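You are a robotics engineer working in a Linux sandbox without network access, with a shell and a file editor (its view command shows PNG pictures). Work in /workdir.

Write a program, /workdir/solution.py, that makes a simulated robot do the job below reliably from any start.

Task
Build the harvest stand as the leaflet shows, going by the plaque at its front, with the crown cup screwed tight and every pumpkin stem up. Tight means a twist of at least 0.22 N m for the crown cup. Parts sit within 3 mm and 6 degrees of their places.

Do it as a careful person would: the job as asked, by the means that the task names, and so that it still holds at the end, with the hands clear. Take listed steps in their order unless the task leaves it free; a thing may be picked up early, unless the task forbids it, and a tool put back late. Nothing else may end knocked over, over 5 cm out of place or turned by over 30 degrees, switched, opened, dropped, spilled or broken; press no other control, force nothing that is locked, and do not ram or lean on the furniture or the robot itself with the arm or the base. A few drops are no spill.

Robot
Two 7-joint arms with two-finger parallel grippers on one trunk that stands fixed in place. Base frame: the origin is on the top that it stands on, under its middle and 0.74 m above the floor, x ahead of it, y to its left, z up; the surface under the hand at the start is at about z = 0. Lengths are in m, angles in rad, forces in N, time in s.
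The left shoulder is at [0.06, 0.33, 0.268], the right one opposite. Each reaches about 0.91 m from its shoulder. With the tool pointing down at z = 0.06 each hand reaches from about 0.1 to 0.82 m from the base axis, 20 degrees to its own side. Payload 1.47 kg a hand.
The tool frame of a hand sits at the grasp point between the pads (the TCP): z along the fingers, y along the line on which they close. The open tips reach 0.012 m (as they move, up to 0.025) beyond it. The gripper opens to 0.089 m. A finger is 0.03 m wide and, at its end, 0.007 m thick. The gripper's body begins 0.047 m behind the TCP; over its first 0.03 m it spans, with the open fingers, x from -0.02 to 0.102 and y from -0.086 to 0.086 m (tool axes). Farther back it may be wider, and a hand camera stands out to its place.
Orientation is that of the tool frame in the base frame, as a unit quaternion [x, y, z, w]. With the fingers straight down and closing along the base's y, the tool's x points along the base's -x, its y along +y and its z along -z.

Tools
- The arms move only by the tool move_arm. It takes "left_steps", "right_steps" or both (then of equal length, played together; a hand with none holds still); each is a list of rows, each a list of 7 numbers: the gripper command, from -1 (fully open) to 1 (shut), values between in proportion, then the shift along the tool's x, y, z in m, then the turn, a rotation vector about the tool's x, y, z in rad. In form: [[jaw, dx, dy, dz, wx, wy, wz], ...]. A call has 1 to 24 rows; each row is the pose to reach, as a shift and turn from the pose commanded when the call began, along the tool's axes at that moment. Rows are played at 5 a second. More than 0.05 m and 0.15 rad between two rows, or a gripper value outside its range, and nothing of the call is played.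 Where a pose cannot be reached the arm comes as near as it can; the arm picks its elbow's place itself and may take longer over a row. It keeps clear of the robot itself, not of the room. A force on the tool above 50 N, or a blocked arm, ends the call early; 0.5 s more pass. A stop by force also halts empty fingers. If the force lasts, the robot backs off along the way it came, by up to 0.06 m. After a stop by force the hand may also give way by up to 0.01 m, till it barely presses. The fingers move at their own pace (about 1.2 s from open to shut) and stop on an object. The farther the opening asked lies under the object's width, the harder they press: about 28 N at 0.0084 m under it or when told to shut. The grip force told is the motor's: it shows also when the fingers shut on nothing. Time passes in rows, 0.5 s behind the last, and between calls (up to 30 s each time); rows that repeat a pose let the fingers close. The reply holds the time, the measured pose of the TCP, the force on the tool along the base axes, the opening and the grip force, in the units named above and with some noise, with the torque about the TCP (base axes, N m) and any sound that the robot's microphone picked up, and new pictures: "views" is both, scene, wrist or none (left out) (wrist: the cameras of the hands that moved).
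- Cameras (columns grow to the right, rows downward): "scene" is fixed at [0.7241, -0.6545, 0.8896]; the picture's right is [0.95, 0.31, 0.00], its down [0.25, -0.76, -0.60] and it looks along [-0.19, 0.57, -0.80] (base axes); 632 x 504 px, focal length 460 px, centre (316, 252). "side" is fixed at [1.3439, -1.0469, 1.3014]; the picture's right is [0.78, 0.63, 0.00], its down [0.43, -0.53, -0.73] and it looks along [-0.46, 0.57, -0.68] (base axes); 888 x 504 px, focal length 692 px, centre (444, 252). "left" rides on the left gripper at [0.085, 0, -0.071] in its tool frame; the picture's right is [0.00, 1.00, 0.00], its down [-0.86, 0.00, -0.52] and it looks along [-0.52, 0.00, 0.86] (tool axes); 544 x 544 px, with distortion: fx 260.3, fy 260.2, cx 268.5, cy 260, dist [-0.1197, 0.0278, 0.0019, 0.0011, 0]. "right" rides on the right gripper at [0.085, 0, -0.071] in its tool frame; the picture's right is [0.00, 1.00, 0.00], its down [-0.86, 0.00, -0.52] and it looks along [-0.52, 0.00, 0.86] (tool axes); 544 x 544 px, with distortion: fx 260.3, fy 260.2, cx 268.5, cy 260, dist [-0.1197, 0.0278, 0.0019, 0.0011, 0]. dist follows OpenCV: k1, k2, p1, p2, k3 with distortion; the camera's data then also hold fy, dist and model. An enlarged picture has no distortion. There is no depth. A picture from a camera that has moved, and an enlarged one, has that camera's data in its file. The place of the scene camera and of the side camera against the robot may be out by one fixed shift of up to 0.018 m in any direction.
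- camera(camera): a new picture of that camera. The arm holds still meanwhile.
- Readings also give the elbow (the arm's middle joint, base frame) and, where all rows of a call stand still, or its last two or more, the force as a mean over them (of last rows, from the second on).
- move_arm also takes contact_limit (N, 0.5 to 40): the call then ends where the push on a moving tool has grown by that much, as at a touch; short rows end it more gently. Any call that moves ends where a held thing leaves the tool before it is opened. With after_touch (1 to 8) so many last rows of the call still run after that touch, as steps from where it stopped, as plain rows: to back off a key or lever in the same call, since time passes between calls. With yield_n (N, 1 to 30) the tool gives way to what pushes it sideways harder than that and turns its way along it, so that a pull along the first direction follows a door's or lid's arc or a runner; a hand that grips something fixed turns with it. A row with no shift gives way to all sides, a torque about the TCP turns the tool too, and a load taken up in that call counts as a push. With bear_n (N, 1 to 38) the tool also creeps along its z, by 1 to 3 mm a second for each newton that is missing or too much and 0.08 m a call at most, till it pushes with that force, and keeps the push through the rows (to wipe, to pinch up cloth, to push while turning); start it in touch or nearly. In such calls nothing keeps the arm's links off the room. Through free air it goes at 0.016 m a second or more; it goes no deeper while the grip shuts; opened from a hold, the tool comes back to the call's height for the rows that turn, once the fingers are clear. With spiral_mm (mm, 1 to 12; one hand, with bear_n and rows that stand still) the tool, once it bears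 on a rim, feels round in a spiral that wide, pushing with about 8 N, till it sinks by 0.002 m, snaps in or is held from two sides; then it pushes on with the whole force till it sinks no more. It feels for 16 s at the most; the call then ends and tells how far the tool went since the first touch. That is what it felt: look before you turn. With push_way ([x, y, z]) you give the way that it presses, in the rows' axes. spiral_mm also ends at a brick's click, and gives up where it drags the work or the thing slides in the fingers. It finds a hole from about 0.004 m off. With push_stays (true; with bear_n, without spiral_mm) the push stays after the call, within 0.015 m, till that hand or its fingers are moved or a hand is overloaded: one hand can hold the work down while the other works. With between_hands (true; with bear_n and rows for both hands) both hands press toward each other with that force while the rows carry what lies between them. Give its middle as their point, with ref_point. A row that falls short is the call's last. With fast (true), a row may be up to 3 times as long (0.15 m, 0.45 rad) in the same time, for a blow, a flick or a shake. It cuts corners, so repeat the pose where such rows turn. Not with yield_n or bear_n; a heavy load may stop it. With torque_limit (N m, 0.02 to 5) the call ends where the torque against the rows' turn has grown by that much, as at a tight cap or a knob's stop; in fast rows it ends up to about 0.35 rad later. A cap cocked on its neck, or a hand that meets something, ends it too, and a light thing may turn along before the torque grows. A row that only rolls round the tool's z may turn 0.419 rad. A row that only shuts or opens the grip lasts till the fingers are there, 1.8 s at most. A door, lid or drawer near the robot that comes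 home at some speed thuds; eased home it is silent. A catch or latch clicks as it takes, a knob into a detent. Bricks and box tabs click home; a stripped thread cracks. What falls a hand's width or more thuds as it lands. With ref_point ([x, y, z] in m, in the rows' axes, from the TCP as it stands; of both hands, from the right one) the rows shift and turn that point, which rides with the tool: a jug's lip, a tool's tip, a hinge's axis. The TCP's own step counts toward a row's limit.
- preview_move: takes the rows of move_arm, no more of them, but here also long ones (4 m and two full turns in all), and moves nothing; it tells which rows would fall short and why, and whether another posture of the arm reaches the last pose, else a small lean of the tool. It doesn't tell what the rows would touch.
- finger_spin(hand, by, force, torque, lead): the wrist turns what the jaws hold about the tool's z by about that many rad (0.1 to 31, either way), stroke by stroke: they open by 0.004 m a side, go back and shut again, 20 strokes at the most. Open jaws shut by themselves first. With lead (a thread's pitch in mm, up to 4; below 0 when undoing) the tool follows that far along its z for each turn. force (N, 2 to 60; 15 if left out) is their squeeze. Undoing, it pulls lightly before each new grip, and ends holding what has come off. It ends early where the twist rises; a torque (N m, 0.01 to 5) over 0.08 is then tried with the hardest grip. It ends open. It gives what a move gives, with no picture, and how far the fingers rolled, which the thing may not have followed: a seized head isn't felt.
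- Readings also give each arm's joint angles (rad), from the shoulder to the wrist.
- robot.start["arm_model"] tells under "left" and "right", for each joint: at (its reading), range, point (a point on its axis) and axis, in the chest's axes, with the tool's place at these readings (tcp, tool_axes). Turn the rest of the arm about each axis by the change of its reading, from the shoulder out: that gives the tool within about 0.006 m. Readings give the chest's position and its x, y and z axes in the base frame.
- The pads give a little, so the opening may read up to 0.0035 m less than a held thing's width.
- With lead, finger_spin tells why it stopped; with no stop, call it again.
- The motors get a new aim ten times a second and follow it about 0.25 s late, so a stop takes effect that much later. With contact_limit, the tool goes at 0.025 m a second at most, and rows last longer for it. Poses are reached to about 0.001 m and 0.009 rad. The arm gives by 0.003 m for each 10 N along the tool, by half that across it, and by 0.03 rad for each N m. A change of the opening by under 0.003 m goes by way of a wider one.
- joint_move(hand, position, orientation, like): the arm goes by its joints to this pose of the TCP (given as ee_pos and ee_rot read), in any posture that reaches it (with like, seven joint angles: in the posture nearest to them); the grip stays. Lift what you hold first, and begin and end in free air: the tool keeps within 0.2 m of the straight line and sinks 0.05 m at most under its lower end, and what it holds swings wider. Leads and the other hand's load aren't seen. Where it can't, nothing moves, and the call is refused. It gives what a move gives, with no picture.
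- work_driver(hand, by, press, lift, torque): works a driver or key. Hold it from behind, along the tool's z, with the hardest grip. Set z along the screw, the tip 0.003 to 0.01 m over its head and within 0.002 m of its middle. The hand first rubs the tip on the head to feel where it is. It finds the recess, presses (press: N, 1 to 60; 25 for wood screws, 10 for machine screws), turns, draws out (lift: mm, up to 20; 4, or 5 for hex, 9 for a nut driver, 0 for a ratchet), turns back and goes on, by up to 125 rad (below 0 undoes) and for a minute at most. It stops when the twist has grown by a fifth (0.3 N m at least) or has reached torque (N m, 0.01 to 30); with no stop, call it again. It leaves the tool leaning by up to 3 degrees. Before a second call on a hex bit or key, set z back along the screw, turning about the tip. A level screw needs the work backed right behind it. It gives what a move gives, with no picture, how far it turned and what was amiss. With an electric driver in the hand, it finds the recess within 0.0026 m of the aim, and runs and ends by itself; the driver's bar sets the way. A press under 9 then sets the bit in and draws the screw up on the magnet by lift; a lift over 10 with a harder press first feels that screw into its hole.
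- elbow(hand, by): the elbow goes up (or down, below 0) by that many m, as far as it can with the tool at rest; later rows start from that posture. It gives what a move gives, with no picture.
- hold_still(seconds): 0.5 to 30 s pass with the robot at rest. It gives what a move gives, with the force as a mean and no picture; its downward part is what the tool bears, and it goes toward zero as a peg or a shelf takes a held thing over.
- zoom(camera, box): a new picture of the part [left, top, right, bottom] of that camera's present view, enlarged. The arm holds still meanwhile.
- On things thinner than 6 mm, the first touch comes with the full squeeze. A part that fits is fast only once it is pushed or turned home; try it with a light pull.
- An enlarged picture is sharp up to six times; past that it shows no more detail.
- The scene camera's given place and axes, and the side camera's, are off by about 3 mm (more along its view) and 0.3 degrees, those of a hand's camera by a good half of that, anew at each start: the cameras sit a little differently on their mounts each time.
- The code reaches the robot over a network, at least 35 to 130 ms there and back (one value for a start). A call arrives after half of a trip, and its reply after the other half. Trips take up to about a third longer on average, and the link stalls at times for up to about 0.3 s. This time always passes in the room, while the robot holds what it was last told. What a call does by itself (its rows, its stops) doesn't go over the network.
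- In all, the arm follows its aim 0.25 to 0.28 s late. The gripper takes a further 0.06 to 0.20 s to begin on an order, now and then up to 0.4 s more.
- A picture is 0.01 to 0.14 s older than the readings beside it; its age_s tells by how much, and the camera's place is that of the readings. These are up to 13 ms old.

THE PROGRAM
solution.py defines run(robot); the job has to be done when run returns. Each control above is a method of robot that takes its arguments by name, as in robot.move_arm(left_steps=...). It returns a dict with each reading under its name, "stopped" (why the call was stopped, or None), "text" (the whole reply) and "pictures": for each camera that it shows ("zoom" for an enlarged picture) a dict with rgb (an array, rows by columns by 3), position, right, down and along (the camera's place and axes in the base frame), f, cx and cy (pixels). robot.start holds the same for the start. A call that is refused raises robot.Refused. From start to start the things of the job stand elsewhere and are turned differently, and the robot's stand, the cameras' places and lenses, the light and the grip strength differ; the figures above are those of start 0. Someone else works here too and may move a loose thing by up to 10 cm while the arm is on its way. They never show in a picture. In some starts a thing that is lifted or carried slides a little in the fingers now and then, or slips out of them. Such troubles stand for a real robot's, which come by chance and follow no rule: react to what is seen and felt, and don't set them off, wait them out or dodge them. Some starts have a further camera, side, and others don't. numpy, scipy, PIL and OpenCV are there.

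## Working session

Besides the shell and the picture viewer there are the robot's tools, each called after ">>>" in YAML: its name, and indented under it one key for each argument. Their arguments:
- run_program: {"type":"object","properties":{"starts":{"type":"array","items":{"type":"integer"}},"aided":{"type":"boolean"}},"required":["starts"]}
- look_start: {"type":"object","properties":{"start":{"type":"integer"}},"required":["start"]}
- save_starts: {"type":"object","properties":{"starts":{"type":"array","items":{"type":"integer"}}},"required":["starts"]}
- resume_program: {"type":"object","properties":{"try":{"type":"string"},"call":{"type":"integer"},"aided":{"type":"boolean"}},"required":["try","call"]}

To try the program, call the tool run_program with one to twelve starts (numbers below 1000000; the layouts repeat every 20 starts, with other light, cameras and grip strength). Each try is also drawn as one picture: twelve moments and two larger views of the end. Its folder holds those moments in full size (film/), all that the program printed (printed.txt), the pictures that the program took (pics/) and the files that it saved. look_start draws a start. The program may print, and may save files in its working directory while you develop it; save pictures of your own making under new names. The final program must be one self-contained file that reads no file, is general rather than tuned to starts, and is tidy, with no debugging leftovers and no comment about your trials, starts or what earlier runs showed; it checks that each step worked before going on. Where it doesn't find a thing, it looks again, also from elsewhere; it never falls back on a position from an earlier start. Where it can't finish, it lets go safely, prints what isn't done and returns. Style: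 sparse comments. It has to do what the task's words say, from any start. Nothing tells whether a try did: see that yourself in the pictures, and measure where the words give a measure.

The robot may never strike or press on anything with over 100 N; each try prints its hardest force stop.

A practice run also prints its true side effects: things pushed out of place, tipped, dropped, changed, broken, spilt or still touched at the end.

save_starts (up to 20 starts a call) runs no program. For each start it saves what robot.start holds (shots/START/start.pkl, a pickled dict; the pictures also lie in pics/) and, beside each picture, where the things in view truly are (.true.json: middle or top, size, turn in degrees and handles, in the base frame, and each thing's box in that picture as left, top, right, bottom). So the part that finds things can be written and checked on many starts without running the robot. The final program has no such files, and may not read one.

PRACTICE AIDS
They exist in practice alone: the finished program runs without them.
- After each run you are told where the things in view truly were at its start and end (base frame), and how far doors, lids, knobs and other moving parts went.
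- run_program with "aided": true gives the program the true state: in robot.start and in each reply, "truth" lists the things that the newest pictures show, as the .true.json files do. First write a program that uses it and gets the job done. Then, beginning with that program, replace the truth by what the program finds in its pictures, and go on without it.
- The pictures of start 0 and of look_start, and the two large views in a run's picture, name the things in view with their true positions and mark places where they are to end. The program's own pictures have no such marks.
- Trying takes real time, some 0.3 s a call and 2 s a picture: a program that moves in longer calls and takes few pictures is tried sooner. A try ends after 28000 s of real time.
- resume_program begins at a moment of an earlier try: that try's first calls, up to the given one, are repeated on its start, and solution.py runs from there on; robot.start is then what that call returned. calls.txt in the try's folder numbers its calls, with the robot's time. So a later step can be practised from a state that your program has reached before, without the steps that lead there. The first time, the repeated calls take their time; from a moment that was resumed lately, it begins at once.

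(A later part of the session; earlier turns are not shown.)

```bash
cd /workdir && cat src/6_bench.py
```

```text
# ---------------------------------------------------------------- the bench

MOUNT_SPREAD = np.array([0.003, 0.003, 0.004, 0.004, 0.004, 0.004])
POST_END = lathe((0.03, 0.16), (0.03, 0.215))


def dbg(*a):  #DBG
    print(len(globals().get("LOG", [])) - 1, *[np.round(x, 2).tolist() if isinstance(x, (np.ndarray, float)) else x for x in a], file=open("dbg.txt", "a"))  #DBG
class Bench:
    """What stands where, and how to get about and look at it."""

    def __init__(self, robot):
        self.robot = robot
        readings = dict(robot.start)
        self.arms = [Arm(robot, readings, name) for name in ("left", "right")]
        self.parts = []
        self.base = None
        self.clutter = None
        self.held = None
        self.in_hand = None
        self.spots = []
        self.leads = []

    def loose(self, kind):
        return [part for part in self.parts if part.kind is kind and part.support is None]

    def missing(self):
        return {kind: n - sum(part.kind is kind for part in self.parts) for kind, n in KIT.items()}

    def shift(self, part, T):
        """Notes a new pose for a part and for all that it carries."""
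        change = T @ inverse(part.pose)
        part.pose = T
        for other in self.parts:
            if other.support is part:
                self.shift(other, change @ other.pose)

    def carries(self, part):
        return any(other.support is part for other in self.parts)

    def off_stand(self, point):
        return norm((point - self.base.foot)[:2]) - BASE.radius

    def obstacles(self, without=None):
        return [c for part in self.parts if part not in (without, self.held) for c in part.cylinders()]

    def nearer_arm(self, point):
        return min(self.arms, key=lambda arm: abs(norm((point - arm.shoulder)[:2]) - 0.45))

    def awkwardness(self, arm, T, body, cylinders, rise=0.0):
        """A cost for a pose that is cramped, or is hard to reach there or that much higher."""
        robot = [MAST] + [(*a.shoulder[:2], *((0.065, 0.0, 0.34) if a is arm else (0.13, 0.0, 0.7))) for a in self.arms]
        points = np.vstack([apply(T, body), arm.wrist(T)[0] + WRIST])
        tight = max(0.0, 0.02 - clearance(points, robot + cylinders)) / 0.008
        buried = np.clip((self.clutter.at(points) - points[:, 2]).max() / 0.01, 0, 10) if self.clutter else 0.0
        strain = max(arm.strain(T), arm.strain(raised(T, rise)))
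        tried = sum(np.exp(-(norm((T - P)[:2, 3]) / 0.08) ** 2 - 5 * np.sum((T - P)[:3, :3] ** 2)) for P in arm.mishaps)
        return tight ** 2 + buried + 2 * strain + 20 * (strain > 1) + 2 * tried

    # ---- moving

    def park(self, arm, swing=0.55):
        bearing = arm.side * swing
        self.glide(arm, hand_pose(arm.shoulder * [1, 1, 0] + 0.39 * heading(bearing) + HIGH * UP, bearing))

    def travel(self, arm, T):
        """Takes the other arm out of the way and goes to T."""
        other = next(a for a in self.arms if a is not arm)
        crowded = min(norm((P[:3, 3] - other.shoulder)[:2]) for P in (T, arm.tool)) < 0.4
        swing = min(PI / 2, 1.7 + other.side * wrap(yaw_of(self.base.pose), 2 * PI / 3)) if crowded else 0.55
        if other.side * other.bearing(other.tool[:3, 3]) < swing - 0.05 or other.tool[2, 3] < 0.3:
            self.park(other, swing)
        self.glide(arm, T)

    def glide(self, arm, T):
        """Goes up, across and down to T, over whatever stands in the way."""
        way = arm.crossing(arm.tool, T)
        heights = np.full(len(way), HIGH)
        if self.clutter:
            body = hand_points(max(arm.gap, arm.opening))
            if self.held:
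                body = np.vstack([body, bounds(self.held.kind, self.in_hand)[::3], self.in_hand[:3, 3]])
            for k, P in enumerate(way):
                points = np.vstack([apply(P, body), arm.wrist(P)[0] + WRIST])
                tops = np.maximum(ceiling(points, self.obstacles(), 0.03), self.clutter.at(points))
                heights[k] = min((np.maximum(tops, 0.07) + 0.03 - points[:, 2]).max(), HIGH)
        heights = np.maximum(maximum_filter1d(heights, 2 * HOP + 1), np.linspace(arm.tool[2, 3], T[2, 3], len(way)))
        heights = np.minimum(np.maximum.accumulate(heights), np.maximum.accumulate(heights[::-1])[::-1])
        if heights[0] > arm.tool[2, 3] + 0.005:
            arm.move(raised(way[0], heights[0]))
        for P, height in zip(way[HOP::HOP], heights[HOP::HOP]):
            arm.swing(raised(P, height))
        if heights[-1] > T[2, 3] + 0.002:
            arm.move(T)

    def viewpoint(self, arm, target, yaw, height, standoff):
        """An easy pose with the camera about standoff from the target in the direction yaw."""
        def place(turn, extra, tilt):
            eye = [target[0], target[1], height] + (standoff + extra) * heading(yaw + turn)
            return hand_pose(eye, yaw + turn, tilt) @ pose(-arm.camera[:3, 3])

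        def cost(option):
            turn, extra, tilt = option
            return 1.5 * self.awkwardness(arm, place(*option), body, cylinders) + abs(turn) + 5 * abs(extra) + tilt

        body, cylinders = hand_points(OPEN), self.obstacles()
        return place(*min(product(np.arange(-12, 13) * 0.25, (-0.04, 0, 0.05, 0.1, 0.15), (0, 0.2, 0.4)), key=cost))

    # ---- looking

    def look_at(self, arm, part, margin=0.01, points=None):
        view = arm.look(bounds(part.kind, part.pose, margin) if points is None else points)
        return self.hide_others(view, part)

    def hide_others(self, view, part):
        view.hiders = []
        for other in self.parts:
            if other is self.held:
                other.pose = view.tool @ self.in_hand
            if other is not part:
                view.hiders += [(x, y, r + 0.001, low + 0.002, high) for x, y, r, low, high in other.cylinders()
                                if high > part.foot[2] + 0.008]
        return view

    def calibrate(self, arm):
        """Measures the hand camera's seat and colour cast, and the base, from three sides of the post."""
        bearing = arm.bearing(self.base.foot)
        self.travel(arm, hand_pose(self.base.foot + HIGH * UP, bearing - arm.side * 2.0))
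        score, guess = find_rings(arm.look(), BASE, self.base.foot, 0.14, 0.0)
        if score < 0.4:
            return False
        views = []
        for turn in (2.0, 0.0, -2.0):
            arm.swing(hand_pose(guess[:3, 3] + 0.255 * UP, bearing - arm.side * turn))
            views += [arm.look(apply(guess, POST_END)), arm.look(bounds(BASE, guess))]
        results = []
        for third in range(3):
            for view in views:
                view.mount = np.eye(4)
            turned = guess @ upright(0, 0, 0, third * 2 * PI / 3)
            results.append((*fit(views, BASE, turned, on_table(BASE), NARROWING, MOUNT_SPREAD), views[0].mount))
        self.base.pose, match, mount = max(results, key=lambda result: result[1])
        dbg("calib", arm.name, score, np.array([r[1] for r in results]), self.base.foot * 1000, np.degrees(yaw_of(self.base.pose)), mount[:3, 3] * 1000, turn_of(mount) * 1000)  #DBG
        if match < 0.6:
            return False
        plate = apply(self.base.pose, circle(0.04, BASE_TOP))
        colour = np.median([view.sample(view.project(plate)) for view in views[1::2]], (0, 1))
        arm.mount, arm.cast = mount, -np.diff(np.log(colour + 8))
        return True

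    @staticmethod
    def spot_base(views):
        _, T = max((find_rings(view, BASE, [0.45, 0.0], 0.45, 0.0) for view in views), key=lambda found: found[0])
        return T

    def register(self, views, centre, reach):
        """Adds the parts that the pictures show and that are still missing."""
        missing = self.missing()
        found = [(score + (kind is DECK), kind, T) for kind in KIT if missing[kind]
                 for score, T in find_upright(views, kind, centre, reach) if score > 0.55]
        for score, kind, T in sorted(found, key=lambda f: -f[0]):
            free = all(norm((T[:3, 3] - p.foot)[:2]) > 0.8 * (kind.radius + p.kind.radius) for p in self.parts)
            if missing[kind] and free:
                missing[kind] -= 1
                self.parts.append(Part(kind, T))

    @staticmethod
    def scan(arm):
        first = arm.look()
        arm.move(pose([-0.035, 0, 0]) @ arm.tool)
        return stereo_points(arm.look(), first)

    def beside_base(self, side):
        return self.base.foot + 0.31 * heading(yaw_of(self.base.pose) + side * PI / 2)

    def survey(self):
        """Finds the base, the parts on both sides of it, and whatever else stands about."""
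        scene = View(self.robot.start["pictures"]["scene"])
        self.base = Part(BASE, self.spot_base([scene] + [arm.lens for arm in self.arms]))
        self.parts = [self.base]
        for arm in self.arms:
            self.glide(arm, raised(arm.tool, max(HIGH - arm.tool[2, 3], 0)))
        points = []
        for arm in self.arms:
            for _ in range(3):
                if self.calibrate(arm):
                    break
                self.travel(arm, self.viewpoint(arm, [0.45, 0.0], 0.0, 0.48, 0.1))
                scene = View(arm.call("camera", camera="scene")["pictures"]["scene"])
                self.base.pose = self.spot_base([scene, arm.look()])
            else:
                raise GiveUp("the base of the stand was not found")
            front = yaw_of(self.base.pose)
            arm.room_behind = max((arm.shoulder - other.shoulder) @ heading(front) for other in self.arms)
            self.travel(arm, self.viewpoint(arm, self.base.foot, front + arm.side * 0.6, 0.42, 0.1))
            points.append(self.scan(arm))
            target, views = self.beside_base(arm.side), []
            for turn in (-1.0, 0.3):
                self.travel(arm, self.viewpoint(arm, target, front + arm.side * turn, 0.45, 0.1))
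                views.append(arm.look(target + circle(0.22, 0.05)))
                points.append(self.scan(arm))
            self.register(views, target, 0.27)
        self.clutter = Clutter(np.vstack(points), self.parts)
        self.spots = [part.foot for part in self.parts if part.kind not in (BASE, PLUG, LONG, SHORT)]
        self.set_leads(self.beside_base(1))
        self.confirm_plaque(self.arms[-1])
        dbg("missing", [k.name for k, n in self.missing().items() if n])  #DBG

    def confirm_plaque(self, arm):
        """The rings and the square post single out a front; the dark plaque has to be there."""
        for turn in (0.0, 0.4, -0.4):
            self.travel(arm, self.viewpoint(arm, self.base.foot, yaw_of(self.base.pose) + turn, 0.33, 0.27))
            rim = BASE.radius * heading(np.linspace(-0.6, 0.6, 48))
            rim = apply(self.base.pose, rim + np.linspace(0.006, 0.018, 7)[:, None, None] * UP)
            view = arm.look(rim.reshape(-1, 3))
            shade = view.sample(view.project(rim))[..., 2]
            ratio = np.median(shade[:, 18:30]) / np.median(np.delete(shade, np.s_[12:36], 1))
            dbg("plaque", float(ratio))  #DBG
            if ratio < 0.7:
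                return
        raise Trouble("the plaque was not found")

    # ---- looking again

    def look_round(self, centre, reach):
        """Pictures of all within reach of centre, from three sides."""
        arm, views = self.nearer_arm(centre), []
        arm.opening = OPEN
        for yaw in arm.bearing(centre) + np.array([-1.8, 0.0, 1.8]):
            self.travel(arm, self.viewpoint(arm, centre, yaw, 0.39, 0.11))
            views.append(arm.look(centre + lathe((reach, -0.02), (reach, 0.02))))
        return views

    def find_stand(self, views):
        """Brings the pose of the stand up to date, going by all that shows of it."""
        stand = [part for part in self.parts if part is self.base or part.support]
        for reach, step, turn in ((0.12, 0.003, 0.07), (0.004, 0.0004, 0.005)):
            shifts = level_shifts(reach, step)
            turns = [about(self.base.foot, k * turn * UP) for k in range(-8, 9)]
            scores = np.zeros((len(turns), len(shifts)))
            for part, view in product(stand, views):
                self.hide_others(view, part)
                scores += [likeness(view, part.kind, R @ part.pose, shifts, step / 2) for R in turns]
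            k, n = np.unravel_index(scores.argmax(), scores.shape)
            self.shift(self.base, pose(shifts[n]) @ turns[k] @ self.base.pose)
            dbg("   stand", shifts[n] * 1000, np.degrees(yaw_of(turns[k])), scores.max() / len(stand) / 3)  #DBG

    def verify(self, views, part):
        """Measures a part anew and tells whether it is there; None where the pictures cannot tell."""
        under_deck = self.off_stand(part.foot) < 0 and any(
            p.kind is DECK and p.support and p.foot[2] > part.foot[2] for p in self.parts)
        clear = [view for view in views if len(outline(self.hide_others(view, part), part.kind, part.pose)[0]) > 50]
        if under_deck or len(clear) < 2:
            return None
        before = part.foot  #DBG
        part.pose, match = pinpoint(clear, part.kind, part.pose)
        dbg("   stock", part.kind.name, part.foot * 1000, (part.foot - before)[:2] * 1000, len(clear), float(match))  #DBG
        return bool(match > part.kind.least_match)

    def take_stock(self, views, centre, reach):
        """Measures the uncovered parts near centre anew, and forgets those that are gone."""
        for part in sorted(self.parts, key=lambda part: -part.foot[2]):
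            fixed = part is self.base or part.support and part.kind in ON_POST or self.carries(part)
            if not fixed and norm((part.foot - centre)[:2]) < reach and self.verify(views, part) is False:
                self.parts.remove(part)

    def hide_known(self, views):
        for view in views:
            view.hiders = [(x, y, r - 0.001, low + 0.002, high - 0.002) for x, y, r, low, high in self.obstacles()]
        return views

    def glimpses(self, views, kind, centre, reach):
        """Poses at which the pictures may show a missing part."""
        self.hide_known(views)
        if kind.rings:
            found = [find_askew(views, kind, centre, reach)]
        else:
            for score, T in find_upright(views, kind, centre, reach):
                if score > 0.55 and all(norm(T[:3, 3] - part.foot) > 0.025 for part in self.parts):
                    yield T
            found = find_fallen(views, kind, resting_places(views, kind, centre, reach, self.obstacles()))[:3]
        [dbg("   glimpse", kind.name, apply(T, kind.middle) * 1000, score) for score, T in found]  #DBG
        yield from (T for score, T in found if score > 0.8 * kind.doubt)

    def examine(self, kind, T):
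        """Takes a close look, and notes the part if it is there."""
        part, middle = Part(kind, T), apply(T, kind.middle)
        views = self.hide_known(self.look_round(middle, max(kind.radius, kind.height / 2) + 0.025))
        if kind.rings:
            part.pose, score = fit(views, kind, T, np.diag([0.01, 0.01, 0.01, 0.05, 0.05, 0.1]), NARROWING[:5])
        else:
            score, part.pose = find_fallen(views, kind, middle + cube_shifts(4, 0.003))[0]
        dbg("   examined", kind.name, apply(part.pose, kind.middle) * 1000, np.degrees(np.arccos(min(part.pose[2, 2], 1))), score)  #DBG
        globals().get("NOTES", []).append((len(globals().get("LOG", [])) - 1, kind.name, T, self.obstacles(), part.pose, score))  #DBG
        if score < kind.doubt:
            return None
        if kind.is_square and part.pose[2, 2] < 0:
            part.pose = part.pose @ about(kind.middle, [PI, 0, 0])
        if not part.fallen and not kind.rings:
            level = upright(*apply(part.pose, kind.middle) - kind.middle, yaw_of(part.pose))
            part.pose = sweep(views, kind, [level], cube_shifts(4, 0.0007))[0][1]
        self.parts.append(part)
        return part

    def seek(self, views, kind, centre, reach):
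        for T in self.glimpses(views, kind, centre, reach) if self.missing()[kind] else ():
            self.examine(kind, T)
            if not self.missing()[kind]:
                break

    def search(self, centre, reach=0.18):
        """Looks round centre and brings the list of parts up to date, beginning with the deck as it may hide others."""
        centre = np.r_[centre[:2], 0.04]
        views = self.look_round(centre, reach)
        self.seek(views, DECK, centre, reach)
        if self.off_stand(centre) < 0:
            self.find_stand(views)
        self.take_stock(views, centre, reach - 0.03)
        for kind in KIT:
            if kind is not DECK:
                self.seek(views, kind, centre, reach)

    def set_leads(self, last_seen):
        """Lists places to search, all over the table and the nearest first."""
        places = apply(self.base.pose, list(product((-0.12, 0.1), np.linspace(-0.48, 0.48, 5), [0.0])))
        places = [p for p in places if norm((p - self.nearer_arm(p).shoulder)[:2]) < 0.85]
        self.leads = [last_seen, *sorted(places, key=lambda p: norm((p - last_seen)[:2])), self.base.foot]

    def find(self, kind):
        """The loose part of this kind that is nearest to the stand, once none of its kind is missing."""
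        while self.missing()[kind]:
            if not self.leads:
                raise GiveUp(f"a {kind.name} is nowhere to be seen")
            self.search(self.leads.pop(0))
        return min(self.loose(kind), key=lambda part: self.off_stand(part.foot), default=None)
```

```bash
cd /workdir && cat src/7_job.py dev/hook.py
```

```text
# ---------------------------------------------------------------- the job

ATTEMPTS = 30
RIGHTING_TILTS = np.linspace(-0.6, 1.1, 13)
PITCH_MM = 1.25
TIGHTENING, PROOF = 0.45, 0.27      # N m: asked of the wrist, and then to be measured on the cup


@dataclass(eq=False)
class Step:
    """A place of the leaflet: seat is in the frame of the part under it, which is met entry above the seat."""
    kind: Kind
    under: "Step" = None
    seat: np.ndarray = None
    entry: float = 0.0
    part: Part = None
    tries: int = 0
    failed_picks: int = 0

    @property
    def support(self):
        return self.under.part

    @property
    def goal(self):
        return self.support.pose @ pose(self.seat)


def leaflet(base):
    """The steps of the leaflet in their order; the rings are counted from the plaque."""
    def in_rings(kind, plate, first):
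        return [Step(kind, plate, distance * heading(bearing) + plate.kind.floor * UP, plate.kind.ring_height)
                for bearing, distance, _ in plate.kind.rings[first::2]]

    def inside(kind, holders):
        return [Step(kind, h, h.kind.floor * UP, h.kind.height - h.kind.floor) for h in holders]

    def on_post(kind, z):
        return [Step(kind, base, z * UP, (STUD_TOP if kind is CROWN else POST_TOP) - z)]

    pots, deck, crown = in_rings(POT, base, 1), on_post(DECK, 0.119), on_post(CROWN, 0.1925)
    cups = in_rings(CUP, deck[0], 1)
    return (pots + inside(PLUG, pots) + in_rings(WHITE, base, 0) + on_post(LONG, BASE_TOP) + deck
            + cups + inside(CANDLE, cups) + in_rings(ORANGE, deck[0], 0)
            + on_post(SHORT, 0.143) + crown + inside(ORANGE, crown))


class Builder(Bench):
    def __init__(self, robot):
        super().__init__(robot)
        self.steps = leaflet(Step(BASE))
        self.busy = None
        self.reviewed = False

    # ---- choosing a grip

    def best_yaw(self, arm, part, T, tilt, spare, rise):
        """The cost and the hand's yaw for holding the part where it stands at T."""
        kind, foot = part.kind, T[:3, 3]
        body = hand_points(kind.width + spare)
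        cylinders = [c for c in self.obstacles(part)
                     if c[4] > foot[2] + 0.012 and (norm(c[:2] - foot[:2]) > 0.01 or c[2] < 0.012)]
        yaws = yaw_of(T) + np.arange(0, 2 * PI, PI / 2 if kind.is_square else PI / 18)
        return min((self.awkwardness(arm, grip_pose(kind, foot, yaw, tilt), body, cylinders, rise)
                    + 0.1 * abs(wrap(yaw - arm.bearing(foot))), yaw) for yaw in yaws)

    def plan(self, part, step):
        """The arm, its tilt and its yaws at both ends that suit a step best."""
        options = []
        for arm, tilt in product(self.arms, part.kind.tilts):
            pick_cost, pick_yaw = self.best_yaw(arm, part, part.pose, tilt, 0.022, 0.12)
            place_cost, place_yaw = self.best_yaw(arm, part, step.goal, tilt, 0.012, step.entry + 0.05)
            cost = pick_cost + place_cost + 2 * abs(tilt) + norm((part.foot - arm.shoulder)[:2])
            options.append((cost, arm, tilt, pick_yaw, place_yaw))
        return cheapest(options)[1:]

    def plan_spot(self, arm, part, tilt):
        """The cost, a place where a part has stood and the hand's yaw for setting this one down there."""
        def cost(spot, yaw):
            if_it_topples = min(arm.strain(raised(grip_pose(kind, spot, yaw, -0.35), 0.05)), 3)
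            return self.awkwardness(arm, grip_pose(kind, spot, yaw, tilt), body, cylinders, 0.1) + if_it_topples

        kind, cylinders = part.kind, self.obstacles(part)
        body = hand_points(kind.width + 0.02)
        cramped = [max(kind.radius + 0.02 - clearance(spot[None] - UP, cylinders), 0) / 0.005 for spot in self.spots]
        options = [(crowding ** 2 + cost(spot, yaw), spot, yaw)
                   for crowding, spot in zip(cramped, self.spots) if crowding < min(cramped) + 2
                   for yaw in np.arange(0, 2 * PI, PI / 9)]
        return cheapest(options)

    def plan_righting(self, part):
        """The arm, grip, width and final tilt that get a stray part into the clear, and as upright as can be."""
        kind, axis, hull = part.kind, part.pose[:3, 2], apply(part.pose, part.kind.hull)
        centre = apply(part.pose, min(kind.pinch, kind.middle[2] + 0.013) * UP)
        ground = self.obstacles(part) + [(0.0, 0.0, 2.0, 0.0, MAT_TOP)]
        tall = [c for c in ground if c[4] > centre[2] + 0.08]
        side = min(part.pose[:3, :2].T, key=lambda v: abs(v[2])) if kind.is_square else np.cross(UP, axis)
        yaws = np.arctan2(side[1], side[0]) + np.arange(0, 2 * PI, PI / 2 if kind.is_square else PI / 12)
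        options = []
        for arm in self.arms:
            end_costs = np.array([self.plan_spot(arm, part, tilt)[0] for tilt in RIGHTING_TILTS])
            for yaw, tilt in product(yaws, RIGHTING_TILTS):
                across = heading(yaw + PI / 2)
                width, skew = np.ptp(hull @ across), np.arcsin(min(abs(axis @ across), 1))
                middle = centre + ((hull @ across).min() + width / 2 - centre @ across) * across
                grip = hand_pose(middle, yaw, tilt) @ pose([0, 0, -PAD])
                body = np.vstack([hand_points(width), hand_points(width + 0.014)])
                points = apply(grip, body)
                lift = max((ceiling(points, ground, 0.001) + 0.002 - points[:, 2]).max(), 0)
                lean = np.arctan2(axis @ heading(yaw), axis[2]) + tilt - RIGHTING_TILTS
                costs = np.minimum(end_costs, 30) + 14 * ramp(np.arccos(np.cos(lean) * np.cos(skew)), 0.1, PI) ** 0.5
                cost = (costs.min() + (lift / 0.007) ** 2 + 8 * np.sin(2 * skew) ** 2 + 99 * (width > OPEN - 0.012)
                        + self.awkwardness(arm, grip, body, tall, 0.1) + 0.5 * abs(tilt))
                options.append((cost, arm, raised(grip, min(lift, 0.02)), width, RIGHTING_TILTS[costs.argmin()]))
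        dbg("   righting cost", float(min(o[0] for o in options)))  #DBG
        return cheapest(options)[1:]

    def plan_levelling(self, deck):
        """Likewise for the deck, which can be held by its hub alone."""
        body = hand_points(DECK.width + 0.014)
        tall = [c for c in self.obstacles(deck) if c[4] > deck.foot[2] + 0.012]
        options = []
        for arm, tilt in product(self.arms, (-0.4, 0.0, 0.5)):
            end_cost = self.plan_spot(arm, deck, tilt)[0]
            for quarter in range(4):
                grip = deck.pose @ grip_pose(DECK, 0 * UP, quarter * PI / 2, tilt)
                cost = end_cost + self.awkwardness(arm, grip, body, tall, 0.1) + 10 * grip[2, 2]
                options.append((cost, arm, grip, DECK.width, tilt))
        return cheapest(options)[1:]

    # ---- handling

    def measure_held(self, arm):
        """Measures how the part lies between the fingers."""
        kind = self.held.kind
        view = arm.look(bounds(kind, arm.tool @ self.in_hand, 0.016))
        T, _ = find_held(view, kind, view.tool @ self.in_hand)
        change = inverse(view.tool @ self.in_hand) @ T  #DBG
        dbg("   held", change[:3, 3] * 1000, np.degrees(turn_of(change)), _, arm.gap * 1000)  #DBG
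        self.in_hand = inverse(view.tool) @ T

    def pick(self, arm, part, yaw, tilt):
        kind, turn = part.kind, yaw - yaw_of(part.pose)
        hold = grip_pose(kind, 0 * UP, turn, tilt)
        hover = kind.height - kind.pinch + 0.028 + 0.012 * (kind is DECK)
        arm.opening = kind.width + (0.010 if kind is DECK else 0.022)
        self.travel(arm, raised(part.pose @ hold, hover + 0.06))
        part.pose, match = pinpoint([self.look_at(arm, part, 0.03)], kind, part.pose, 0.018)
        dbg("  far", match)  #DBG
        if match > kind.least_match:
            arm.move(raised(part.pose @ hold, hover))
            part.pose, match = pinpoint([self.look_at(arm, part, 0.014)], kind, part.pose)
        dbg("  pick", part.foot * 1000, match)  #DBG
        if match <= kind.least_match:
            raise Trouble(f"the {kind.name} is not where it was")
        arm.move(raised(part.pose @ hold, hover), part.pose @ hold, contact_limit=5)
        arm.grip(kind.width)
        dbg("   gap", arm.gap * 1000, float(arm.read("finger_force")), (inverse(part.pose @ hold) @ arm.tool)[:3, 3] * 1000, arm.read("ft_force"))  #DBG
        self.held, part.support = part, None
        self.in_hand = pose(apply(inverse(arm.tool), part.foot) * [1, 0, 1], -turn_of(hand_pose(UP, 0.0, tilt)))
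        arm.move(raised(arm.tool, 0.004), raised(arm.tool, 0.02))
        self.measure_held(arm)

    def sight_support(self, arm, step):
        """Measures the part that is to carry the held one."""
        support = step.support
        view = self.look_at(arm, support, points=apply(support.pose, POST_END) if step.kind in ON_POST else None)
        T, match = fit([view], support.kind, support.pose, on_table(support.kind) * [0.3, 0.3, 0, 0, 0, 0.05])
        dbg("   support", (apply(T, step.seat) - step.goal[:3, 3])[:2] * 1000, np.degrees(yaw_of(inverse(support.pose) @ T)), match, len(outline(view, support.kind, T)[0]))  #DBG
        if match < 0.42:
            raise Trouble(f"the {support.kind.name} is not where it was")
        self.shift(support, T)

    def lower(self, arm, step, seated):
        """Lowers the held part to its seat, feeling for the bore where it goes over the post."""
        def above():
            return arm.tool[2, 3] - seated[2, 3]

        support, end = step.support, -0.001
        if support.kind in (POT, CROWN):
            lowest = apply(seated, hand_points(arm.gap))[:, 2].min()
            end = max(end, support.foot[2] + support.kind.height + 0.001 - lowest)
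        heights = np.r_[np.arange(step.entry - 0.002, end + 0.003, -0.02), end + 0.003, end + 0.001, end, end]
        on_post = step.kind in ON_POST
        arm.play([raised(seated, height) for height in heights], contact_limit=6 if on_post else 4)
        dbg("   down", (arm.tool - seated)[:3, 3] * 1000, arm.read("ft_force"))  #DBG
        deep_enough = 0.0095 if step.kind is CROWN else end + 0.004
        for _ in range(3 * on_post):
            if above() > deep_enough:
                arm.play([arm.tool] * 3, bear_n=8, spiral_mm=3, push_way=(-arm.tool[2, :3]).tolist())
                dbg("   spiral", (arm.tool - seated)[:3, 3] * 1000, LOG[-1][2]["stopped"])  #DBG
            if above() > deep_enough:
                arm.play([raised(arm.tool, height - above()) for height in heights[-4:]], contact_limit=6)
                dbg("   down", (arm.tool - seated)[:3, 3] * 1000, arm.read("ft_force"))  #DBG
        if above() > deep_enough:
            raise Trouble(f"the {step.kind.name} did not go down to its seat")
        if not on_post:  # corrections are made just off the seat, or they would drag the deck round
            arm.settle(raised(seated, above() + 0.002 * (end < 0)), self.in_hand[:3, 3], 0.0006)

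    def place(self, arm, step, yaw):
        part, kind = self.held, step.kind
        turn = upright(0, 0, 0, yaw - yaw_of(step.goal))

        def aim(height):
            return raised(step.goal @ turn @ inverse(self.in_hand), height)

        aside = 0.13 * heading(yaw + arm.side * PI / 2) if kind is DECK else -0.045 * heading(yaw)
        self.travel(arm, pose(aside * (kind in ON_POST)) @ aim(step.entry + 0.05))
        self.sight_support(arm, step)
        self.measure_held(arm)
        if kind in ON_POST:
            arm.move(aim(step.entry + 0.05), aim(step.entry + 0.02))
        arm.move(aim(step.entry + 0.003), contact_limit=4)
        self.measure_held(arm)
        arm.settle(aim(step.entry + 0.002), self.in_hand[:3, 3], 0.0004 if kind.is_square else 0.0008)
        self.lower(arm, step, aim(0.0))
        if kind is CROWN:
            self.screw(arm, step)
        step.part, part.support, part.pose = part, step.support, step.goal
        self.release(arm)

    def release(self, arm):
        kind = self.held.kind
        arm.set_opening(max(kind.width + 0.012, arm.loaded * (arm.gap + 0.012)))
        self.held = None
        arm.move(raised(arm.tool, 0.02), raised(arm.tool, kind.height - kind.pinch + 0.06 + 0.06 * (kind is DECK)))

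    def set_down(self, arm, tilt):
        """Sets the held part down in a free place, from where it has to be found anew."""
        part = self.held
        _, spot, yaw = self.plan_spot(arm, part, tilt)
        T = hand_pose([0, 0, 0], yaw, tilt)
        lowest = apply(T, np.vstack([apply(self.in_hand, part.kind.hull), hand_points(arm.gap)]))[:, 2].min()
        T = pose(spot - [*apply(T @ self.in_hand, part.kind.middle)[:2], lowest]) @ T
        self.travel(arm, raised(T, 0.08))
        arm.play([raised(T, height) for height in (0.01, 0.004, 0.0, -0.003, -0.003)], contact_limit=4)
        dbg("   set down", spot * 1000, np.degrees([yaw, tilt]), (arm.tool - T)[:3, 3] * 1000, arm.read("ft_force"))  #DBG
        part.pose = arm.tool @ self.in_hand
        self.release(arm)
        self.lose(part)
        found = self.examine(part.kind, part.pose)
        if not found or found.fallen:
            arm.mishaps.append(T)

    def right(self, part):
        """Takes up a part that has fallen or is in the way, and stands it in a free place."""
        arm, grip, width, tilt = self.plan_levelling(part) if part.kind is DECK else self.plan_righting(part)
        dbg("RIGHT", part.kind.name, arm.name, grip[:3, 3] * 1000, np.degrees(hand_angles(grip)), np.degrees(tilt), width * 1000)  #DBG
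        self.busy = arm, part
        arm.opening = width + 0.014
        self.travel(arm, raised(grip, 0.14))
        arm.play([raised(grip, height) for height in (0.03, 0.01, 0.003, 0.0, 0.0)], contact_limit=4)
        dbg("   at", (arm.tool - grip)[:3, 3] * 1000, arm.read("ft_force"))  #DBG
        if arm.tool[2, 3] > grip[2, 3] + 0.012:
            raise arm.mishap(grip, "met something")
        arm.move(raised(arm.tool, 0.001))
        arm.grip(width, 0.005)
        dbg("   gap", arm.gap * 1000, arm.read("ft_force"))  #DBG
        self.held, self.in_hand = part, inverse(arm.tool) @ part.pose
        arm.move(raised(arm.tool, 0.03), contact_limit=12)
        self.set_down(arm, tilt)

    def screw(self, arm, step):
        """Starts the crown cup on its thread, runs it down, and measures the twist that it then holds."""
        axis = step.goal
        arm.play([axis @ upright(0, 0, 0, -0.1 * k) @ inverse(axis) @ arm.tool for k in range(1, 13)], bear_n=4)
        dbg("   started", (arm.tool @ self.in_hand - axis)[:3, 3] * 1000, LOG[-1][2]["stopped"])  #DBG
        foot = np.r_[axis[:2, 3], axis[2, 3] + 0.007]
        arm.set_opening(CROWN.width + 0.012)
        for _ in range(8):
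            with suppress(Trouble):
                arm.swing(grip_pose(CROWN, foot, arm.bearing(foot), 0.0))
                reply = arm.call("finger_spin", hand=arm.name, by=15, lead=PITCH_MM, torque=TIGHTENING)
                dbg("   spin", reply["stopped"], reply.get("fingers rolled"), (arm.tool @ self.in_hand - axis)[:3, 3] * 1000)  #DBG
                foot[2] = max(foot[2] - 0.003, axis[2, 3])
                if reply["stopped"] and self.twist(arm) >= PROOF:
                    return
        raise GiveUp("the crown cup did not come tight")

    @staticmethod
    def twist(arm):
        """The twist that the crown cup bears in a grip light enough for a calm reading."""
        arm.set_opening(CROWN.width - 0.006)
        twists = [0.0, 0.0]
        while len(twists) < 12 and min(twists[-2:]) < PROOF:
            arm.play([arm.tool @ upright(0, 0, 0, 0.02)])
            twists.append(arm.read("ft_torque")[2])
        dbg("   twist", np.array(twists), float(arm.read("finger_force")))  #DBG
        arm.set_opening(CROWN.width + 0.012)
        return min(twists[-2:])

    # ---- steps

    def is_done(self, step):
        return step.part in self.parts and step.part.support is not None

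    def check(self, step, within):
        """Leaves a part that stands too far from its place to be picked up again."""
        part = step.part
        dbg("   check", part.kind.name, (part.pose - step.goal)[:2, 3] * 1000, np.degrees(yaw_of(inverse(step.goal) @ part.pose)))  #DBG
        has_play = step.kind not in (PLUG, *ON_POST)
        if has_play and not self.carries(part) and norm((part.pose - step.goal)[:2, 3]) > within:
            part.support = step.part = None

    def install(self, part, step):
        arm, tilt, pick_yaw, place_yaw = self.plan(part, step)
        dbg(step.kind.name, arm.name, "tilt", tilt, np.degrees(wrap(np.array([pick_yaw, place_yaw]))))  #DBG
        self.busy = arm, part
        step.failed_picks += 1
        self.pick(arm, part, pick_yaw, tilt)
        step.failed_picks = 0
        self.place(arm, step, place_yaw)
        T, match = pinpoint([self.look_at(arm, part, 0.02)], part.kind, part.pose)
        dbg("   placed", float(match))  #DBG
        if match > part.kind.least_match:
            part.pose = T
        elif step.kind not in ON_POST:
            raise Trouble(f"the {part.kind.name} does not show in its place")
        self.check(step, min(0.0015 + 0.0002 * step.tries, 0.0025))

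    def lose(self, part):
        self.parts.remove(part)
        self.set_leads(part.foot)

    def recover(self):
        """Rises clear after a trouble, frees the hand, and looks at how things stand."""
        arm, part = self.busy
        if self.held:
            part.pose = arm.tool @ self.in_hand
        near_stand = self.off_stand(part.foot) < 0.08
        arm.call("hold_still", seconds=1.0)
        if not arm.loaded:
            self.held = None
            arm.set_opening(max(arm.gap, part.kind.width + 0.012))
        arm.play([raised(arm.tool, np.clip(HIGH - arm.tool[2, 3], 0, 0.1))])
        if self.held:
            self.set_down(arm, hand_angles(arm.tool)[1])
        elif part in self.loose(part.kind):
            self.lose(part)
        self.busy = None
        if near_stand:
            self.review()

    def take_stock(self, views, centre, reach):
        """Also notes missing parts that have landed in their seats."""
        super().take_stock(views, centre, reach)
        for step in self.steps:
            vacant = not self.is_done(step) and (step.support is self.base or self.is_done(step.under))
            if vacant and self.missing()[step.kind] and step.kind is not CROWN:
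                part = Part(step.kind, step.goal, step.support)
                if self.verify(views, part):
                    self.parts.append(part)
                    step.part = part

    def review(self):
        """Looks the stand over."""
        self.search(self.base.foot, 0.18 if any(self.missing().values()) else 0.14)
        for step in filter(self.is_done, self.steps):
            self.check(step, 0.0027)
        self.reviewed = True

    def strays(self, wanted):
        """Loose parts that have to be cleared away before the work can go on."""
        def in_the_way(part):
            if part.kind is DECK:
                return self.off_stand(part.foot) < 0.07
            seats = [step.goal[:3, 3] for step in self.steps if step.kind is part.kind and step.support]
            seated = any(norm(seat - part.foot) < 0.012 for seat in seats)
            return self.off_stand(part.foot) < 0 and part.kind is not wanted and not seated

        return [part for kind in KIT for part in self.loose(kind) if part.fallen or in_the_way(part)]

    def advance(self, step):
        """Does the next thing that a step needs."""
        part = None if self.strays(step.kind) else self.find(step.kind)
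        strays = self.strays(step.kind)
        self.reviewed = False
        if strays:
            self.right(max(strays, key=lambda stray: (stray.kind is DECK, stray.foot[2])))
        elif part and step.failed_picks > 2:
            step.failed_picks = 0
            self.right(part)
        elif part and step is self.next_step():
            self.install(part, step)
        self.busy = None

    def next_step(self):
        return next((step for step in self.steps if not self.is_done(step)), self.steps[-1])

    def work_through(self):
        """Does the steps in their order, looking the stand over before the deck covers it and at the end."""
        while True:
            step = self.next_step()
            step.tries += 1
            if step.tries > ATTEMPTS:
                raise GiveUp(f"the {step.kind.name} could not be set in its place")
            try:
                if self.busy:
                    self.recover()
                elif not self.reviewed and (step.kind is DECK or self.is_done(step)):
                    self.review()
                elif self.is_done(step):
                    return
                else:
                    self.advance(step)
            except Trouble as trouble:
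                print(f"{trouble}; trying again")
                dbg("TROUBLE", str(trouble))  #DBG

    def build(self):
        persist(self.survey)
        self.steps[0].under.part = self.base
        for kind in KIT:
            persist(self.find, kind)
        self.work_through()

    def let_go(self, arm):
        """Frees a hand, as gently as it can be done, and takes it away from the work."""
        if arm.loaded:
            with suppress(Trouble):
                self.set_down(arm, hand_angles(arm.tool)[1])
        with suppress(Trouble):
            if arm.loaded:
                arm.play([raised(arm.tool, -arm.tool[2, 3])], contact_limit=4)
                self.release(arm)
            self.held = None
            self.park(arm)


def run(robot):
    builder = Builder(robot)
    try:
        builder.build()
    except (GiveUp, Trouble, robot.Refused) as reason:
        undone = [step.kind.name for step in builder.steps if not builder.is_done(step)]
        print(f"Stopping, as {reason}. Not in place: {', '.join(undone) or 'nothing that was seen'}.")
    for arm in sorted(builder.arms, key=lambda arm: arm.tool[2, 3] - arm.loaded):
        builder.let_go(arm)


_run=run
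def run(robot):
    import pickle,time,traceback
    log=[]
    def strip(r):
        r=dict(r);r['pictures']={c:{k:v for k,v in p.items() if k!='rgb'} for c,p in r.get('pictures',{}).items()};return r
    st=dict(robot.start)
    if 'left' not in st.get('pictures',{}) or 'right' not in st['pictures']:
        st.update(robot.hold_still(seconds=0.5));st['pictures']={c:robot.camera(camera=c)['pictures'][c] for c in('left','right','scene')}
    class W:
        start=st;Refused=robot.Refused
        def __getattr__(s,n):
            def f(**k):
                try:r=getattr(robot,n)(**k)
                except robot.Refused as e:
                    log.append((n,k,str(e)));raise
                log.append((n,k,strip(r)));return r
            return f
    log.append(('start',{},strip(robot.start)))
    globals()['LOG']=log
    t=time.time();c=time.process_time()
    init=Builder.__init__
    def keep(s,r):
        init(s,r);globals()['B']=s
    Builder.__init__=keep
    try:_run(W())
    except Exception as e: traceback.print_exc(file=open('dbg.txt','a'));print(repr(e))
    finally:
        pickle.dump(dict(arms={a.name:(a.mount,a.cast) for a in B.arms},parts=[(p.kind.name,p.pose) for p in B.parts],clutter=B.clutter and B.clutter.heights),open('state.pkl','wb'))
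        pickle.dump(log,open('log.pkl','wb'));print('real %.0f cpu %.0f'%(time.time()-t,time.process_time()-c))
```

```bash
cd /workdir && awk '$1>=105 && $1<=235' runs/028_start47/dbg.txt | cut -c1-160; echo; for s in 40 41 43; do echo == $s; grep -E 'calib|stand |spin|twist|started|TROUBLE' runs/028_start$s/dbg.txt | cut -c1-180; done
```

```text
107    support [0.2, -0.18] -0.03 0.86 608
108    held [0.01, 0.03, 0.0] [0.0, -0.0, -0.0] 0.86 50.3
110    held [-0.01, -0.01, 0.0] [-0.0, -0.0, -0.0] 0.91 50.3
112    down [0.83, 0.27, 0.4] [0.0, -0.3, 0.1]
116    placed 0.97
116    check thumb pot [0.16, -0.53] 0.0
116 thumb pot right tilt 0.0 [-10.0, -15.54]
121   far 0.99
123   pick [595.56, -444.65, 8.0] 0.98
125    gap 50.1 27.8 [0.65, 0.04, 0.9] [0.3, -0.1, 0.6]
127    held [-0.2, 0.1, 0.0] [0.0, 0.0, 0.0] 0.88 50.1
132    support [-0.19, 0.16] -0.08 0.94 185
133    held [-5.9, -0.1, -3.2] [0.0, 1.61, -0.0] 0.51 49.2
135    held [-0.4, 0.35, -0.0] [0.0, 0.0, -0.0] 0.56 49.2
136    down [0.71, 0.69, 2.03] [-1.0, 0.4, -0.4]
141    placed 0.43
141 TROUBLE the thumb pot does not show in its place
150    stand [0.0, 0.0, 0.0] 0.0 0.8
150    stand [0.0, -0.4, 0.0] 0.0 0.69
150    stock thumb pot [489.35, 31.47, 24.0] [-0.4, 0.22] 3 0.8
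150    stock thumb pot [368.29, -52.17, 24.0] [-0.11, -0.17] 3 0.82
150    stock thumb pot [496.85, -115.9, 24.0] [-4.13, -0.76] 3 0.53
150    check thumb pot [-0.4, -0.18] 0.0
150    check thumb pot [0.05, -0.7] 0.0
150    check thumb pot [-4.13, -0.76] 0.0
150 thumb pot right tilt 0.0 [-15.63, -15.63]
153   far 0.52
155   pick [499.96, -113.24, 24.0] 0.44
155 TROUBLE the thumb pot is not where it was
164    stand [0.0, 0.0, 0.0] 0.0 0.87
164    stand [0.0, 0.4, 0.0] 0.0 0.78
164    stock thumb pot [489.31, 31.59, 24.0] [-0.05, -0.28] 3 0.86
164    stock thumb pot [368.29, -52.02, 24.0] [-0.0, -0.26] 3 0.85
164    stock thumb pot [497.0, -115.88, 24.0] [-3.99, -1.13] 3 0.59
164    check thumb pot [-0.45, -0.46] 0.0
164    check thumb pot [0.05, -0.96] 0.0
164    check thumb pot [-3.99, -1.13] 0.0
164 thumb pot right tilt 0.0 [-15.63, -15.63]
167   far 0.5
169   pick [500.19, -113.17, 24.0] 0.38
169 TROUBLE the thumb pot is not where it was
178    stand [0.0, 0.0, 0.0] 0.0 0.87
178    stand [0.4, 0.0, 0.0] 0.0 0.79
178    stock thumb pot [489.5, 31.51, 24.0] [-0.21, -0.07] 3 0.91
178    stock thumb pot [368.36, -52.04, 24.0] [-0.33, -0.02] 3 0.9
178    stock thumb pot [497.05, -115.8, 24.0] [-4.33, -1.05] 3 0.59
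178    check thumb pot [-0.66, -0.54] 0.0
178    check thumb pot [-0.28, -0.98] 0.0
178    check thumb pot [-4.33, -1.05] 0.0
178 thumb pot right tilt 0.0 [-15.63, -15.63]
181   far 0.49
183   pick [500.24, -113.16, 24.0] 0.39
183 TROUBLE the thumb pot is not where it was
192    stand [0.0, 0.0, 0.0] 0.0 0.87
192    stand [0.0, 0.0, 0.0] 0.0 0.79
192    stock thumb pot [489.51, 31.64, 24.0] [0.01, 0.12] 3 0.89
192    stock thumb pot [368.44, -52.03, 24.0] [0.08, 0.02] 3 0.85
192    stock thumb pot [497.0, -115.85, 24.0] [-4.39, -1.1] 3 0.59
192    check thumb pot [-0.65, -0.41] 0.0
192    check thumb pot [-0.2, -0.96] 0.0
192    check thumb pot [-4.39, -1.1] 0.0
192    righting cost 0.02
192 RIGHT thumb pot right [497.0, -115.45, 71.99] [90.0, -1.91] -1.91 51.92
195    at [-2.3, 0.65, -0.19] [-0.2, -0.1, 1.2]
197    gap 52.0 [0.9, 0.4, 1.2]
202    set down [585.74, -255.1, 8.0] [0.0, -1.91] [0.31, -1.07, -1.08] [-0.6, -0.2, -0.1]
211    examined thumb pot [588.24, -262.67, 30.5] 0.0 0.95
211 thumb pot right tilt 0.0 [10.0, -15.63]
213   far 0.97
215   pick [588.09, -262.3, 7.5] 0.98
217    gap 50.9 27.5 [0.63, -0.6, -0.1] [-0.4, -0.2, -0.1]
219    held [0.2, -0.04, 0.0] [-0.0, -0.0, -0.0] 0.91 50.9
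223    support [-0.16, -0.14] -0.02 0.96 183
224    held [-0.03, 0.02, 0.0] [0.0, 0.0, 0.0] 0.81 50.9
226    held [0.04, -0.0, 0.0] [-0.0, -0.0, -0.0] 0.88 50.9
227    down [-0.17, -0.02, -0.39] [0.0, 1.2, -0.4]
230    placed 0.99
230    check thumb pot [-0.07, -0.37] -0.0
230 thyme plug right tilt 0.0 [40.0, 24.35]
232   far 0.7
234   pick [496.1, -259.15, 8.0] 0.66

== 40
17 calib left 0.98 [0.82, 0.62, 0.61] [475.61, -45.19, 0.0] -0.02 [-0.92, 0.56, 2.78] [2.88, -1.41, -1.55]
48 calib right 0.97 [0.86, 0.63, 0.61] [475.32, -45.62, 0.0] 0.11 [-0.56, -0.78, 1.0] [2.88, 1.93, 0.01]
343    stand [-3.0, 0.0, 0.0] 0.0 0.42
343    stand [1.2, -0.4, 0.0] 0.29 0.41
401 TROUBLE the candle cup is not where it was
595    started [-1.1, -1.01, 7.22] None
598    spin None 14.99 [-1.33, 0.25, 4.2]
600    spin None 14.99 [-1.23, 0.25, 2.6]
602    spin the twist at the wrist rose to the torque asked for 6.84 [0.06, -0.05, -0.6]
613    twist [0.0, 0.0, 0.22, 0.17, 0.13, 0.09, 0.15, 0.22, 0.19, 0.16, 0.27, 0.25] 8.9
616    spin the twist at the wrist rose to the torque asked for 2.81 [0.3, -1.76, 2.3]
619    twist [0.0, 0.0, 0.3, 0.33] 10.1
698    stand [-3.0, 0.0, 0.0] -4.01 0.3
698    stand [0.0, -0.4, 0.0] 0.57 0.27
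== 41
18 calib left 0.97 [0.84, 0.64, 0.64] [457.92, -35.38, 0.0] 45.94 [1.21, -0.44, -1.7] [3.39, 2.13, 0.38]
48 calib right 0.94 [0.79, 0.53, 0.51] [457.92, -35.27, 0.0] 46.25 [-1.4, -0.32, 1.08] [-1.63, -1.9, -1.13]
426    stand [0.0, 0.0, 0.0] 0.0 0.44
426    stand [0.0, 0.0, 0.0] 0.29 0.42
664    started [0.04, -0.1, 7.6] None
667    spin None 14.99 [12.72, -0.21, 5.03]
669    spin None 14.99 [13.32, -0.29, 1.53]
671    spin the twist at the wrist rose to the torque asked for 10.16 [-4.81, -14.02, 0.74]
674    twist [0.0, 0.0, 0.29, 0.36] 11.3
713    stand [-3.0, 0.0, 0.0] -4.01 0.27
713    stand [0.8, 0.8, 0.0] 0.57 0.26
== 43
18 calib left 0.96 [0.06, 0.08, 0.08] [508.27, -45.73, 0.0] -121.95 [0.77, -2.29, 2.86] [-4.37, -2.16, -1.45]
33 calib left 0.94 [0.57, 0.58, 0.8] [453.49, -28.63, 0.0] -2.71 [-0.06, -1.13, -0.69] [-3.27, -0.38, -0.94]
64 calib right 0.95 [0.58, 0.57, 0.79] [453.6, -28.56, 0.0] -2.65 [0.19, -0.27, -0.84] [4.18, 2.37, -2.14]
336    stand [0.0, 0.0, 0.0] 0.0 0.44
336    stand [-0.4, 0.4, 0.0] 0.0 0.41
553    started [0.13, 0.17, 7.3] None
556    spin None 14.99 [-1.05, 0.63, 5.9]
558    spin None 14.99 [-1.28, 0.34, 2.41]
560    spin the twist at the wrist rose to the torque asked for 10.59 [1.06, 2.63, 1.4]
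563    twist [0.0, 0.0, 0.37, 0.43] 11.7
598    stand [3.0, 0.0, 0.0] -4.01 0.26
598    stand [-2.0, 1.2, 0.0] 0.57 0.26
```

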